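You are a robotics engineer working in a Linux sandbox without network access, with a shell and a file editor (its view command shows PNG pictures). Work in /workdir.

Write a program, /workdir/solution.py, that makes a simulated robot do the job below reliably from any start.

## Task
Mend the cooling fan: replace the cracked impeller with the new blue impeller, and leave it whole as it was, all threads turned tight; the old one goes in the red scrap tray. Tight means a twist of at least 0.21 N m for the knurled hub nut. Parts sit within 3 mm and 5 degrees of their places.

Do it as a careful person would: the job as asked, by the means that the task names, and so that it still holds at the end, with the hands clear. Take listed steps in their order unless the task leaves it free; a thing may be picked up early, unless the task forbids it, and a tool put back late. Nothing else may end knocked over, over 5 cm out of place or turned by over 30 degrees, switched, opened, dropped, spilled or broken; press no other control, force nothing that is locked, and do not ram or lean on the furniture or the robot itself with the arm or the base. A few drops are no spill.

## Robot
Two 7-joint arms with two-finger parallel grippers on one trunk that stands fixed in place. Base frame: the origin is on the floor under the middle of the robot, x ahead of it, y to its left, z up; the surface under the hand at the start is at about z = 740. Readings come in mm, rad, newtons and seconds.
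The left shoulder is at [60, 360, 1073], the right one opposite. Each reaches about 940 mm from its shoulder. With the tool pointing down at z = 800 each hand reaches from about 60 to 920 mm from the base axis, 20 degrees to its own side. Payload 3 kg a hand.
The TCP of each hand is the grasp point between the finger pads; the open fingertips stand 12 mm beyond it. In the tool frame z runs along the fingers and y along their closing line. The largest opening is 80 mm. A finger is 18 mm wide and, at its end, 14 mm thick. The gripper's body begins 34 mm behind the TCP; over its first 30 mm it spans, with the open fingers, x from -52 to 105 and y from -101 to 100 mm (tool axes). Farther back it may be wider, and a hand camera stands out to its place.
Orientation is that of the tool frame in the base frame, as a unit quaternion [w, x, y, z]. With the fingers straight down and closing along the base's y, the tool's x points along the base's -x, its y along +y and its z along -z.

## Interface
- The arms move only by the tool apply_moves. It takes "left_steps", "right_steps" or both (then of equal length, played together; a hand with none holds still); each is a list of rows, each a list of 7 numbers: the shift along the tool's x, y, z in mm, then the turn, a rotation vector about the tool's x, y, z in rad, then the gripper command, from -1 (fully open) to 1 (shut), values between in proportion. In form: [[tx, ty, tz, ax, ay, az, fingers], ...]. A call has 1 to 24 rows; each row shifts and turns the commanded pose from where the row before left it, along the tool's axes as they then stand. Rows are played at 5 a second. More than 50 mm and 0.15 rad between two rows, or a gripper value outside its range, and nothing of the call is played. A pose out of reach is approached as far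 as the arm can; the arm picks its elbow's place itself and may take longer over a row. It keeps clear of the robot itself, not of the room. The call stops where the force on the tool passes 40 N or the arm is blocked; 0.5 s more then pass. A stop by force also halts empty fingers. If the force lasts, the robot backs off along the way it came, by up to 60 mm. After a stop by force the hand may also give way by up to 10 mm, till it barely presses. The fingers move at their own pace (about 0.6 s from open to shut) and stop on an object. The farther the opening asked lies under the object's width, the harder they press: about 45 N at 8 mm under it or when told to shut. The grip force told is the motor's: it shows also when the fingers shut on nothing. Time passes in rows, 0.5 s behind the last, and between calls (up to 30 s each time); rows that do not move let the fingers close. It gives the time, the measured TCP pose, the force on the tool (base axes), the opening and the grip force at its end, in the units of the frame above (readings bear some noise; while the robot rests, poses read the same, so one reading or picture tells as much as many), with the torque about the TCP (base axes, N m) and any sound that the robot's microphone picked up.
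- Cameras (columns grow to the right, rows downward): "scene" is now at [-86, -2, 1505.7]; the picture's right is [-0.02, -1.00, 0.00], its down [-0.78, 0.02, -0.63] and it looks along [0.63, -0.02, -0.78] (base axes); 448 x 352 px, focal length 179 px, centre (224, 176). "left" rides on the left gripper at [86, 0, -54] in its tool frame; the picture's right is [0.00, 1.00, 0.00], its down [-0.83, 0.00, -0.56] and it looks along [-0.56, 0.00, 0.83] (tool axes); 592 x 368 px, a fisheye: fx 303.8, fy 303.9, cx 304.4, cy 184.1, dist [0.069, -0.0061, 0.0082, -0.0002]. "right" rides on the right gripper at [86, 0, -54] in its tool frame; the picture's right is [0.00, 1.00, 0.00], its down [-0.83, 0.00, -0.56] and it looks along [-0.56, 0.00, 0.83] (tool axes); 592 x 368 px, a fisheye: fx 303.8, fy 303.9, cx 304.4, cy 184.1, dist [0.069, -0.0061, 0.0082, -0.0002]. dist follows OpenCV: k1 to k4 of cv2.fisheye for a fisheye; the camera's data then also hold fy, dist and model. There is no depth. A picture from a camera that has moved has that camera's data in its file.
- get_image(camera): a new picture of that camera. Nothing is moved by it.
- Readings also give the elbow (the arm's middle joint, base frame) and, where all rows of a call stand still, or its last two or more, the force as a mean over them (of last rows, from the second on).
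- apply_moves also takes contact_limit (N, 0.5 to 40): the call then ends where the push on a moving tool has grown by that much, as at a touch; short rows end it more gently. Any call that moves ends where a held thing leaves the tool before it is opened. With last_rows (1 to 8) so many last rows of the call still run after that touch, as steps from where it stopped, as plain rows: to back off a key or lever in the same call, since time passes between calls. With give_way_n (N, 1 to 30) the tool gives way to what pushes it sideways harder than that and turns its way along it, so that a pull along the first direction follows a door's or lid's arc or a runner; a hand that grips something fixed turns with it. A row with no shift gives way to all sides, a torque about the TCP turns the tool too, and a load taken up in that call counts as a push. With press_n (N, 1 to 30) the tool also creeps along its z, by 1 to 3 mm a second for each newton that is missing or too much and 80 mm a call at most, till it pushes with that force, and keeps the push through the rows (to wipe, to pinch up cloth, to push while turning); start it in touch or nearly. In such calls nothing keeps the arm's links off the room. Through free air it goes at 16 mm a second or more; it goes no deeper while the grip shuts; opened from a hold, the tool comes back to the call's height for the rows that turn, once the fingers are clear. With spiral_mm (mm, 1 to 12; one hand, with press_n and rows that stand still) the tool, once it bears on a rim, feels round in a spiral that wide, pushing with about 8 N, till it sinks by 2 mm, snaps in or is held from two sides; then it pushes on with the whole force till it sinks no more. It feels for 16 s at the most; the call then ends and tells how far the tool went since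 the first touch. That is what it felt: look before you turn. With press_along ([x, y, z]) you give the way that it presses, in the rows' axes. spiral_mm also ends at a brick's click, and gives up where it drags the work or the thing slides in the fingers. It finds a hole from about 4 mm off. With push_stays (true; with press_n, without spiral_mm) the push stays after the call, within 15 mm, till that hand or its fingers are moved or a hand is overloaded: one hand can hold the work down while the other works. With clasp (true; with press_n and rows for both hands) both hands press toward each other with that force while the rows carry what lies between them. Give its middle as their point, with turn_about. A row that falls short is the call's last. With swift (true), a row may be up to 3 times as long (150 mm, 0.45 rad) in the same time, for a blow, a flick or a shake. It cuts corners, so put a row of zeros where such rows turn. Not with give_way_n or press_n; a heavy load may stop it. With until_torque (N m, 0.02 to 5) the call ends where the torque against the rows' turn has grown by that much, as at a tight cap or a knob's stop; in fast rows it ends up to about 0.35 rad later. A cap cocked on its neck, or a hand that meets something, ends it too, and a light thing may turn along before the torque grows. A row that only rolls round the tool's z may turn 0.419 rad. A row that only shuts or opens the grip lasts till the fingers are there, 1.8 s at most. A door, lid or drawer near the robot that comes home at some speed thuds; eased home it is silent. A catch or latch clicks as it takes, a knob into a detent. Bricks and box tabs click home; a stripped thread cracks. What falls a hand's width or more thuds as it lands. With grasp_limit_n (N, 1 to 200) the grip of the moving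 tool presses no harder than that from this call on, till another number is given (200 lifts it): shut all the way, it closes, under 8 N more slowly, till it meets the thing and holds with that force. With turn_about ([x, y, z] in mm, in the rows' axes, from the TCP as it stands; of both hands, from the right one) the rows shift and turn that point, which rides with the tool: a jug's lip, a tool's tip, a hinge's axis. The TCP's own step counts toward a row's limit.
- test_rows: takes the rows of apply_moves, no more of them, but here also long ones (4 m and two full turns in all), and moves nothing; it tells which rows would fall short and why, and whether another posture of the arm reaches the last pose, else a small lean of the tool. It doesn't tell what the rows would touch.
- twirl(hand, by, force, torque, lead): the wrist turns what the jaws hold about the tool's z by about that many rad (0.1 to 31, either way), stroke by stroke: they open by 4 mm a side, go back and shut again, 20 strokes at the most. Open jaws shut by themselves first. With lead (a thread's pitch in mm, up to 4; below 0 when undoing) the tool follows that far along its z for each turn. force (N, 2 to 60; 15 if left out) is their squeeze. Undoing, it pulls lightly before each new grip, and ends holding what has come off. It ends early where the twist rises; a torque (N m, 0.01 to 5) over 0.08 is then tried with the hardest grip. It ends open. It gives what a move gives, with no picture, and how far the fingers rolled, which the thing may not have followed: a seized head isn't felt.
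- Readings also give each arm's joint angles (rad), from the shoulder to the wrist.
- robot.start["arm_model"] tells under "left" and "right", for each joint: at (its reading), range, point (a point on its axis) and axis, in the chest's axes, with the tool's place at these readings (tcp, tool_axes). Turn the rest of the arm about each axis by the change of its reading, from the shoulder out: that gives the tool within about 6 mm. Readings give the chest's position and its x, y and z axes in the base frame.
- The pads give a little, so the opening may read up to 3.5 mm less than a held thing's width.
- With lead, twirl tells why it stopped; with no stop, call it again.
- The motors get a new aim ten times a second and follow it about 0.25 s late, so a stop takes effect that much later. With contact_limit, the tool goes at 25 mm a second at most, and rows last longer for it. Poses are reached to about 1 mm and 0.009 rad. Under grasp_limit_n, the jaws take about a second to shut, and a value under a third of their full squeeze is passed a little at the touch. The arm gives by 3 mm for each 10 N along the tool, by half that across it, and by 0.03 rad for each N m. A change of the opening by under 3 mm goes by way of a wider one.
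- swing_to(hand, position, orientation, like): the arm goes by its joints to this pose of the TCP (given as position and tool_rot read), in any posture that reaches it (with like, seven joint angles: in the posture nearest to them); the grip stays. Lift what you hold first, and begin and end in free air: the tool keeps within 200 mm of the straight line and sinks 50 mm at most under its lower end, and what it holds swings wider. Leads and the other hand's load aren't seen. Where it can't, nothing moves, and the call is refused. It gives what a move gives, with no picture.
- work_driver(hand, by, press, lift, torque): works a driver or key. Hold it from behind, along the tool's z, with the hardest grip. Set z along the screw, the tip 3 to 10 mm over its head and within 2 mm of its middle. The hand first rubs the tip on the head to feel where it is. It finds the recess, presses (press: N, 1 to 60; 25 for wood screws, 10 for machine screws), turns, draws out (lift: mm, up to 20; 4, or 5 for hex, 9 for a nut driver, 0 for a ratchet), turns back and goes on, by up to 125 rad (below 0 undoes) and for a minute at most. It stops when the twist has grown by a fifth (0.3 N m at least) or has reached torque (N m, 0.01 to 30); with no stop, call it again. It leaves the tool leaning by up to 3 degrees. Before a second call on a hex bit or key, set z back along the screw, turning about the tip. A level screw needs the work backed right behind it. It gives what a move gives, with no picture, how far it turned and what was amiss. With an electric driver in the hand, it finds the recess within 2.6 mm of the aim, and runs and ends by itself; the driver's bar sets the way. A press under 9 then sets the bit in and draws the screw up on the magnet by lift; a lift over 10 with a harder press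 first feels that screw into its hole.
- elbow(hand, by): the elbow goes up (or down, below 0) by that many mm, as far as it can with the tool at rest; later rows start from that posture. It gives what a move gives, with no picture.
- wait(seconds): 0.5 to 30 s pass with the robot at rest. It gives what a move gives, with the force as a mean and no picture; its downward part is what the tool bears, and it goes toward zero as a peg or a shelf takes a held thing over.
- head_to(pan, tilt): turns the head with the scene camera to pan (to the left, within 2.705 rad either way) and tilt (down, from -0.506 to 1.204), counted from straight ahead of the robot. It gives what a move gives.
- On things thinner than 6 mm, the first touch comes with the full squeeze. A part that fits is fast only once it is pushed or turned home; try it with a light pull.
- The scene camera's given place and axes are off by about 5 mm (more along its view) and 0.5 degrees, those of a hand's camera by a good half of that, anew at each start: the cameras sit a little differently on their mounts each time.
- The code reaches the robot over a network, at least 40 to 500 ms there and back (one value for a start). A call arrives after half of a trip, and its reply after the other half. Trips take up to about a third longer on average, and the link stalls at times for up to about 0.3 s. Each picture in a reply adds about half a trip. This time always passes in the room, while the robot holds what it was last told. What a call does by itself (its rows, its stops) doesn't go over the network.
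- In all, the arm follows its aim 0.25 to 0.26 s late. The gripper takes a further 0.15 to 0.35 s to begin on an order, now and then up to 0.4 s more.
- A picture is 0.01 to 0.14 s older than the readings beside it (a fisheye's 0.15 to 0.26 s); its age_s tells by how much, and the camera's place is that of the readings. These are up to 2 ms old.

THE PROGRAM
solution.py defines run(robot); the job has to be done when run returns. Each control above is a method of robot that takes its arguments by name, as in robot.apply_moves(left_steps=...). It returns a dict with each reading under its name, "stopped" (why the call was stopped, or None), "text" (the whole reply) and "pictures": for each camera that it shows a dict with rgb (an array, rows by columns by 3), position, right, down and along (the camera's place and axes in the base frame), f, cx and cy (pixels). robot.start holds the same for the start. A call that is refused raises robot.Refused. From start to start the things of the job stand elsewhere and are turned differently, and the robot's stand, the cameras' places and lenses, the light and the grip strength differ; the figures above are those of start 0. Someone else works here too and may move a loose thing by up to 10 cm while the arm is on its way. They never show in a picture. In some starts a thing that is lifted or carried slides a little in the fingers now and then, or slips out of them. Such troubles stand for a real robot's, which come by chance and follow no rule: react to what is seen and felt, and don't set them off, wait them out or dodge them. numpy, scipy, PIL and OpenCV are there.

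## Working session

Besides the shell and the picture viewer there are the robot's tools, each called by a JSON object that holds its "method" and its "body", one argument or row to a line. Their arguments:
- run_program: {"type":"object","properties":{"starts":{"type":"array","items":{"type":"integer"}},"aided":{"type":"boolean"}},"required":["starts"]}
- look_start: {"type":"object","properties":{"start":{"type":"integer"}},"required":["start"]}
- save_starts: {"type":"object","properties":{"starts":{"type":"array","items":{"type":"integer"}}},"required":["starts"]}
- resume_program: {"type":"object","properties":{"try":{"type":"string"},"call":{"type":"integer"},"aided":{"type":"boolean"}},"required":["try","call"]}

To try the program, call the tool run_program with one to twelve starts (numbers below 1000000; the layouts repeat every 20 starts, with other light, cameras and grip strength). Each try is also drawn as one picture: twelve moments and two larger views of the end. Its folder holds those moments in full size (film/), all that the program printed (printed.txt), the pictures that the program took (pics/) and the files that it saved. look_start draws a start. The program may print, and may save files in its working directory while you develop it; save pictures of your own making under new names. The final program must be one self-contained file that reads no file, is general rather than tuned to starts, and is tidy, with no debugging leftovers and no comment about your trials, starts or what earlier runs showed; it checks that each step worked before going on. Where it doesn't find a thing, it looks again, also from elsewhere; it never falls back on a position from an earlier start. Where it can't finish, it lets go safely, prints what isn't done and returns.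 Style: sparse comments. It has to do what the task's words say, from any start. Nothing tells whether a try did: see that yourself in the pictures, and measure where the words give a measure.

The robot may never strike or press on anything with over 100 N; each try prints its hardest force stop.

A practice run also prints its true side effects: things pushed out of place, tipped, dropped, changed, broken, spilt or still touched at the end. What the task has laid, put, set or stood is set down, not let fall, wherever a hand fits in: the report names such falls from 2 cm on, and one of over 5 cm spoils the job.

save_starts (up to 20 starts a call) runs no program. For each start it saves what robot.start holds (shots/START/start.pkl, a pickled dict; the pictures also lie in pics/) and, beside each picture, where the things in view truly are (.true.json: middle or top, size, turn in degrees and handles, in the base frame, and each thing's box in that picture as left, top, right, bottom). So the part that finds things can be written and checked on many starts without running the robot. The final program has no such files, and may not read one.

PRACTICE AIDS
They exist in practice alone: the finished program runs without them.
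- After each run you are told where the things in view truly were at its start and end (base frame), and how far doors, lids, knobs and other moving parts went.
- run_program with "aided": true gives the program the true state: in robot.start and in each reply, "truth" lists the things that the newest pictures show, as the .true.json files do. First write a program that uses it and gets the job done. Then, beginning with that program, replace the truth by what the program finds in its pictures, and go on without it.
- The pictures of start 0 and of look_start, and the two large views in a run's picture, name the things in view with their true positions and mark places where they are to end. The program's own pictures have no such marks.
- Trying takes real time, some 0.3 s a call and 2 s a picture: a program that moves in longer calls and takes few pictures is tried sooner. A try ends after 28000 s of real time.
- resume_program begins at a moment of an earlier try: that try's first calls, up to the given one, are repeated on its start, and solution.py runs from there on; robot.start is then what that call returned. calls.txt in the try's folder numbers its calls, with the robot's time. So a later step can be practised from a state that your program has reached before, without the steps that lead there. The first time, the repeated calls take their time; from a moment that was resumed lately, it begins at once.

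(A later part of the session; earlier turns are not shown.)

{"method": "run_program", "body": {
  "starts": [108,109,110,111,112,113,114,115,116,117]
}}

```text
start 108: the program ran to its end; ended at 663 s after 412 calls; force stops 0; side effects: none; picture: runs/059_start108/film.png
truly, at the start (base frame, mm): fan housing middle [499.0, 31.0, 770.0], turned -56.0 degrees; blue impeller middle [561.0, 265.0, 756.0], turned 178.0 degrees; knurled hub nut middle [499.0, 31.0, 795.0], turned -56.0 degrees; finger guard middle [499.0, 31.0, 808.0], turned -56.0 degrees; cracked impeller middle [499.0, 31.0, 772.0], turned -56.0 degrees; red scrap tray top [556.0, -218.0, 744.0], turned -102.0 degrees; red scrap tray middle [556.0, -218.0, 754.0], turned -102.0 degrees; leaflet middle [824.0, 76.0, 873.0], turned -88.0 degrees
truly, at the end (base frame, mm): fan housing middle [488.0, 36.0, 770.0], turned -62.0 degrees; blue impeller middle [488.0, 36.0, 772.0], turned 83.0 degrees; knurled hub nut middle [488.0, 36.0, 795.0], turned -100.0 degrees; finger guard middle [488.0, 36.0, 808.0], turned -61.0 degrees; cracked impeller middle [556.0, -217.0, 760.0], turned -56.0 degrees; red scrap tray top [556.0, -218.0, 744.0], turned -102.0 degrees; red scrap tray middle [556.0, -218.0, 754.0], turned -102.0 degrees
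The fan is mended.

start 109: the program ran to its end; ended at 618 s after 402 calls; force stops 0; side effects: none; picture: runs/059_start109/film.png
truly, at the start (base frame, mm): fan housing middle [654.0, 33.0, 770.0], turned -109.0 degrees; blue impeller middle [582.0, 276.0, 756.0], turned -39.0 degrees; knurled hub nut middle [654.0, 33.0, 795.0], turned -109.0 degrees; finger guard middle [654.0, 33.0, 808.0], turned -109.0 degrees; cracked impeller middle [654.0, 33.0, 772.0], turned -109.0 degrees; red scrap tray top [547.0, -220.0, 744.0], turned -115.0 degrees; red scrap tray middle [547.0, -220.0, 754.0], turned -115.0 degrees; leaflet middle [905.0, 158.0, 873.0], turned -90.0 degrees
truly, at the end (base frame, mm): fan housing middle [651.0, 37.0, 770.0], turned -113.0 degrees; blue impeller middle [651.0, 37.0, 772.0], turned -113.0 degrees; knurled hub nut middle [651.0, 37.0, 795.0], turned -142.0 degrees; finger guard middle [651.0, 37.0, 808.0], turned -113.0 degrees; cracked impeller middle [548.0, -220.0, 760.0], turned -108.0 degrees; red scrap tray top [547.0, -220.0, 744.0], turned -115.0 degrees; red scrap tray middle [547.0, -220.0, 754.0], turned -115.0 degrees
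While trying to clip the guard on: the guard slipped out of the left hand
The fan is mended.

start 110: the program ran to its end; ended at 557 s after 368 calls; force stops 0; side effects: none; picture: runs/059_start110/film.png
truly, at the start (base frame, mm): fan housing middle [628.0, 72.0, 770.0], turned -119.0 degrees; blue impeller middle [566.0, 321.0, 756.0], turned 129.0 degrees; knurled hub nut middle [628.0, 72.0, 795.0], turned -119.0 degrees; finger guard middle [628.0, 72.0, 808.0], turned -119.0 degrees; cracked impeller middle [628.0, 72.0, 772.0], turned -119.0 degrees; red scrap tray top [553.0, -215.0, 744.0], turned -52.0 degrees; red scrap tray middle [553.0, -215.0, 754.0], turned -52.0 degrees; leaflet middle [897.0, 52.0, 873.0], turned -80.0 degrees
truly, at the end (base frame, mm): fan housing middle [616.0, 74.0, 770.0], turned -122.0 degrees; blue impeller middle [615.0, 74.0, 772.0], turned 166.0 degrees; knurled hub nut middle [616.0, 74.0, 795.0], turned 106.0 degrees; finger guard middle [616.0, 74.0, 808.0], turned -122.0 degrees; cracked impeller middle [552.0, -216.0, 760.0], turned -118.0 degrees; red scrap tray top [553.0, -215.0, 744.0], turned -52.0 degrees; red scrap tray middle [553.0, -215.0, 754.0], turned -52.0 degrees
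The fan is mended.

start 111: the program ran to its end; ended at 614 s after 377 calls; force stops 0; side effects: none; picture: runs/059_start111/film.png
truly, at the start (base frame, mm): fan housing middle [572.0, -119.0, 770.0], turned -114.0 degrees; blue impeller middle [585.0, 125.0, 756.0], turned -147.0 degrees; knurled hub nut middle [572.0, -119.0, 795.0], turned -114.0 degrees; finger guard middle [572.0, -119.0, 808.0], turned -114.0 degrees; cracked impeller middle [572.0, -119.0, 772.0], turned -114.0 degrees; red scrap tray top [567.0, -378.0, 744.0], turned -99.0 degrees; red scrap tray middle [567.0, -378.0, 754.0], turned -99.0 degrees
truly, at the end (base frame, mm): fan housing middle [566.0, -123.0, 770.0], turned -113.0 degrees; blue impeller middle [566.0, -123.0, 772.0], turned 103.0 degrees; knurled hub nut middle [566.0, -123.0, 795.0], turned -77.0 degrees; finger guard middle [566.0, -123.0, 808.0], turned -113.0 degrees; cracked impeller middle [566.0, -378.0, 760.0], turned -111.0 degrees; red scrap tray top [567.0, -378.0, 744.0], turned -99.0 degrees; red scrap tray middle [567.0, -378.0, 754.0], turned -99.0 degrees
The fan is mended.

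start 112: the program ran to its end; ended at 581 s after 398 calls; force stops 0; side effects: none; picture: runs/059_start112/film.png
truly, at the start (base frame, mm): fan housing middle [653.0, 37.0, 770.0], turned -70.0 degrees; blue impeller middle [636.0, 260.0, 756.0], turned 175.0 degrees; knurled hub nut middle [653.0, 37.0, 795.0], turned -70.0 degrees; finger guard middle [653.0, 37.0, 808.0], turned -70.0 degrees; cracked impeller middle [653.0, 37.0, 772.0], turned -70.0 degrees; red scrap tray top [636.0, -240.0, 744.0], turned -96.0 degrees; red scrap tray middle [636.0, -240.0, 754.0], turned -96.0 degrees; leaflet middle [894.0, -55.0, 873.0], turned -86.0 degrees
truly, at the end (base frame, mm): fan housing middle [646.0, 40.0, 770.0], turned -73.0 degrees; blue impeller middle [646.0, 40.0, 772.0], turned 71.0 degrees; knurled hub nut middle [646.0, 40.0, 795.0], turned 149.0 degrees; finger guard middle [646.0, 40.0, 808.0], turned -73.0 degrees; cracked impeller middle [633.0, -241.0, 760.0], turned -70.0 degrees; red scrap tray top [636.0, -240.0, 744.0], turned -96.0 degrees; red scrap tray middle [636.0, -240.0, 754.0], turned -96.0 degrees
The fan is mended.

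start 113: the program ran to its end; ended at 586 s after 382 calls; force stops 0; side effects: none; picture: runs/059_start113/film.png
truly, at the start (base frame, mm): fan housing middle [612.0, -16.0, 770.0], turned -73.0 degrees; blue impeller middle [400.0, 93.0, 756.0], turned -13.0 degrees; knurled hub nut middle [612.0, -16.0, 795.0], turned -73.0 degrees; finger guard middle [612.0, -16.0, 808.0], turned -73.0 degrees; cracked impeller middle [612.0, -16.0, 772.0], turned -73.0 degrees; red scrap tray top [606.0, -282.0, 744.0], turned -65.0 degrees; red scrap tray middle [606.0, -282.0, 754.0], turned -65.0 degrees; leaflet middle [864.0, 5.0, 873.0], turned -93.0 degrees
truly, at the end (base frame, mm): fan housing middle [608.0, -18.0, 770.0], turned -73.0 degrees; blue impeller middle [607.0, -18.0, 772.0], turned 0.0 degrees; knurled hub nut middle [608.0, -18.0, 795.0], turned -54.0 degrees; finger guard middle [608.0, -18.0, 808.0], turned -72.0 degrees; cracked impeller middle [607.0, -283.0, 760.0], turned -71.0 degrees; red scrap tray top [606.0, -282.0, 744.0], turned -65.0 degrees; red scrap tray middle [606.0, -282.0, 754.0], turned -65.0 degrees
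The fan is mended.

start 114: the program ran to its end; ended at 605 s after 390 calls; force stops 0; side effects: none; picture: runs/059_start114/film.png
truly, at the start (base frame, mm): fan housing middle [747.0, -117.0, 770.0], turned -74.0 degrees; blue impeller middle [764.0, 113.0, 756.0], turned 180.0 degrees; knurled hub nut middle [747.0, -117.0, 795.0], turned -74.0 degrees; finger guard middle [747.0, -117.0, 808.0], turned -74.0 degrees; cracked impeller middle [747.0, -117.0, 772.0], turned -74.0 degrees; red scrap tray top [610.0, -348.0, 744.0], turned -86.0 degrees; red scrap tray middle [610.0, -348.0, 754.0], turned -86.0 degrees
truly, at the end (base frame, mm): fan housing middle [745.0, -120.0, 770.0], turned -73.0 degrees; blue impeller middle [744.0, -120.0, 772.0], turned -145.0 degrees; knurled hub nut middle [745.0, -120.0, 795.0], turned -47.0 degrees; finger guard middle [745.0, -120.0, 808.0], turned -73.0 degrees; cracked impeller middle [608.0, -348.0, 760.0], turned -74.0 degrees; red scrap tray top [610.0, -348.0, 744.0], turned -86.0 degrees; red scrap tray middle [610.0, -348.0, 754.0], turned -86.0 degrees
The fan is mended.

start 115: the program ran to its end; ended at 540 s after 369 calls; force stops 0; side effects: none; picture: runs/059_start115/film.png
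truly, at the start (base frame, mm): fan housing middle [560.0, 54.0, 770.0], turned -81.0 degrees; blue impeller middle [631.0, 276.0, 756.0], turned -96.0 degrees; knurled hub nut middle [560.0, 54.0, 795.0], turned -81.0 degrees; finger guard middle [560.0, 54.0, 808.0], turned -81.0 degrees; cracked impeller middle [560.0, 54.0, 772.0], turned -81.0 degrees; red scrap tray top [679.0, -244.0, 744.0], turned -95.0 degrees; red scrap tray middle [679.0, -244.0, 754.0], turned -95.0 degrees
truly, at the end (base frame, mm): fan housing middle [552.0, 54.0, 770.0], turned -84.0 degrees; blue impeller middle [552.0, 54.0, 772.0], turned -85.0 degrees; knurled hub nut middle [552.0, 54.0, 795.0], turned -116.0 degrees; finger guard middle [552.0, 54.0, 808.0], turned -85.0 degrees; cracked impeller middle [678.0, -244.0, 760.0], turned -80.0 degrees; red scrap tray top [679.0, -244.0, 744.0], turned -95.0 degrees; red scrap tray middle [679.0, -244.0, 754.0], turned -95.0 degrees
The fan is mended.

start 116: the program ran to its end; ended at 602 s after 365 calls; force stops 0; side effects: none; picture: runs/059_start116/film.png
truly, at the start (base frame, mm): fan housing middle [599.0, 13.0, 770.0], turned -46.0 degrees; blue impeller middle [612.0, 286.0, 756.0], turned 90.0 degrees; knurled hub nut middle [599.0, 13.0, 795.0], turned -46.0 degrees; finger guard middle [599.0, 13.0, 808.0], turned -46.0 degrees; cracked impeller middle [599.0, 12.0, 772.0], turned -46.0 degrees; red scrap tray top [621.0, -250.0, 744.0], turned -56.0 degrees; red scrap tray middle [621.0, -250.0, 754.0], turned -56.0 degrees; leaflet middle [907.0, 35.0, 873.0], turned -90.0 degrees
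truly, at the end (base frame, mm): fan housing middle [591.0, 15.0, 770.0], turned -47.0 degrees; blue impeller middle [592.0, 15.0, 772.0], turned 96.0 degrees; knurled hub nut middle [591.0, 15.0, 795.0], turned -177.0 degrees; finger guard middle [591.0, 15.0, 808.0], turned -48.0 degrees; cracked impeller middle [620.0, -250.0, 760.0], turned -45.0 degrees; red scrap tray top [621.0, -250.0, 744.0], turned -56.0 degrees; red scrap tray middle [621.0, -250.0, 754.0], turned -56.0 degrees
The fan is mended.

start 117: the program ran to its end; ended at 788 s after 437 calls; force stops 0; side effects: none; picture: runs/059_start117/film.png
truly, at the start (base frame, mm): fan housing middle [568.0, -50.0, 770.0], turned -69.0 degrees; blue impeller middle [632.0, 222.0, 756.0], turned 30.0 degrees; knurled hub nut middle [568.0, -50.0, 795.0], turned -69.0 degrees; finger guard middle [568.0, -50.0, 808.0], turned -69.0 degrees; cracked impeller middle [568.0, -50.0, 772.0], turned -69.0 degrees; red scrap tray top [610.0, -278.0, 744.0], turned -91.0 degrees; red scrap tray middle [610.0, -278.0, 754.0], turned -91.0 degrees
truly, at the end (base frame, mm): fan housing middle [573.0, -48.0, 770.0], turned -70.0 degrees; blue impeller middle [573.0, -48.0, 772.0], turned -70.0 degrees; knurled hub nut middle [573.0, -48.0, 795.0], turned -8.0 degrees; finger guard middle [573.0, -48.0, 808.0], turned -71.0 degrees; cracked impeller middle [610.0, -277.0, 760.0], turned -69.0 degrees; red scrap tray top [610.0, -278.0, 744.0], turned -91.0 degrees; red scrap tray middle [610.0, -278.0, 754.0], turned -91.0 degrees
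While trying to clip the guard on: the guard slipped out of the right hand
The fan is mended.
```

```bash
cd /workdir && cmp solution.py v/final_058.py && cmp solution.py runs/059_start117/solution.py && cmp solution.py runs/058_start98/solution.py && echo same && grep -c "dbg\|truth\|pickle" solution.py; grep -H "While\|Not done" runs/05[89]_start*/printed.txt; python - <<'E'
import cv2, glob, numpy as np
tiles=[]
for s in range(98,118):
    d=glob.glob(f'runs/05[89]_start{s}')[0]
    fs=sorted(glob.glob(d+'/pics/*.png'))
    b=cv2.resize(cv2.imread(fs[-1]),(340,212)); cv2.putText(b,str(s),(5,22),0,0.7,(0,255,255),2); tiles.append(b)
cv2.imwrite('v/end059.png',np.vstack([np.hstack(tiles[i:i+4]) for i in range(0,20,4)]))
E
```

```text
same
0
runs/058_start102/printed.txt:While trying to screw the hub nut tight: the fingers missed the nut
runs/058_start104/printed.txt:While trying to undo the hub nut: the nut slipped out of the right hand
runs/058_start106/printed.txt:While trying to clip the guard on: the guard slipped out of the left hand
runs/058_start98/printed.txt:While trying to screw the hub nut tight: the fingers missed the nut
runs/058_start99/printed.txt:While trying to put the cracked impeller in the tray: the views of the cracked impeller don't agree
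runs/059_start109/printed.txt:While trying to clip the guard on: the guard slipped out of the left hand
runs/059_start117/printed.txt:While trying to clip the guard on: the guard slipped out of the right hand
```

View /workdir/v/end059.png

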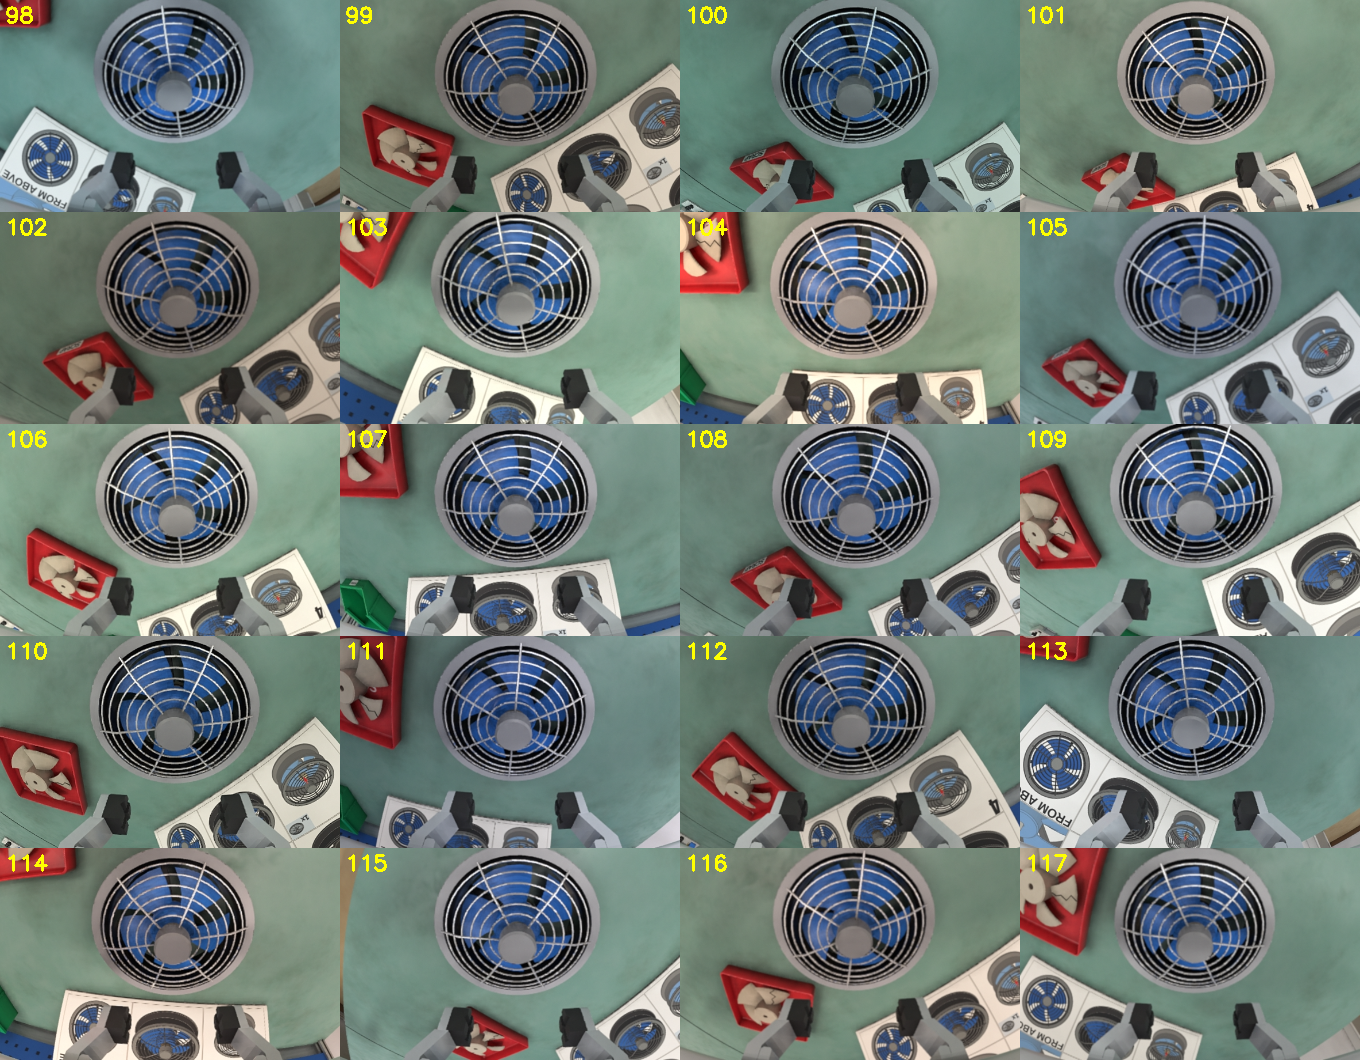

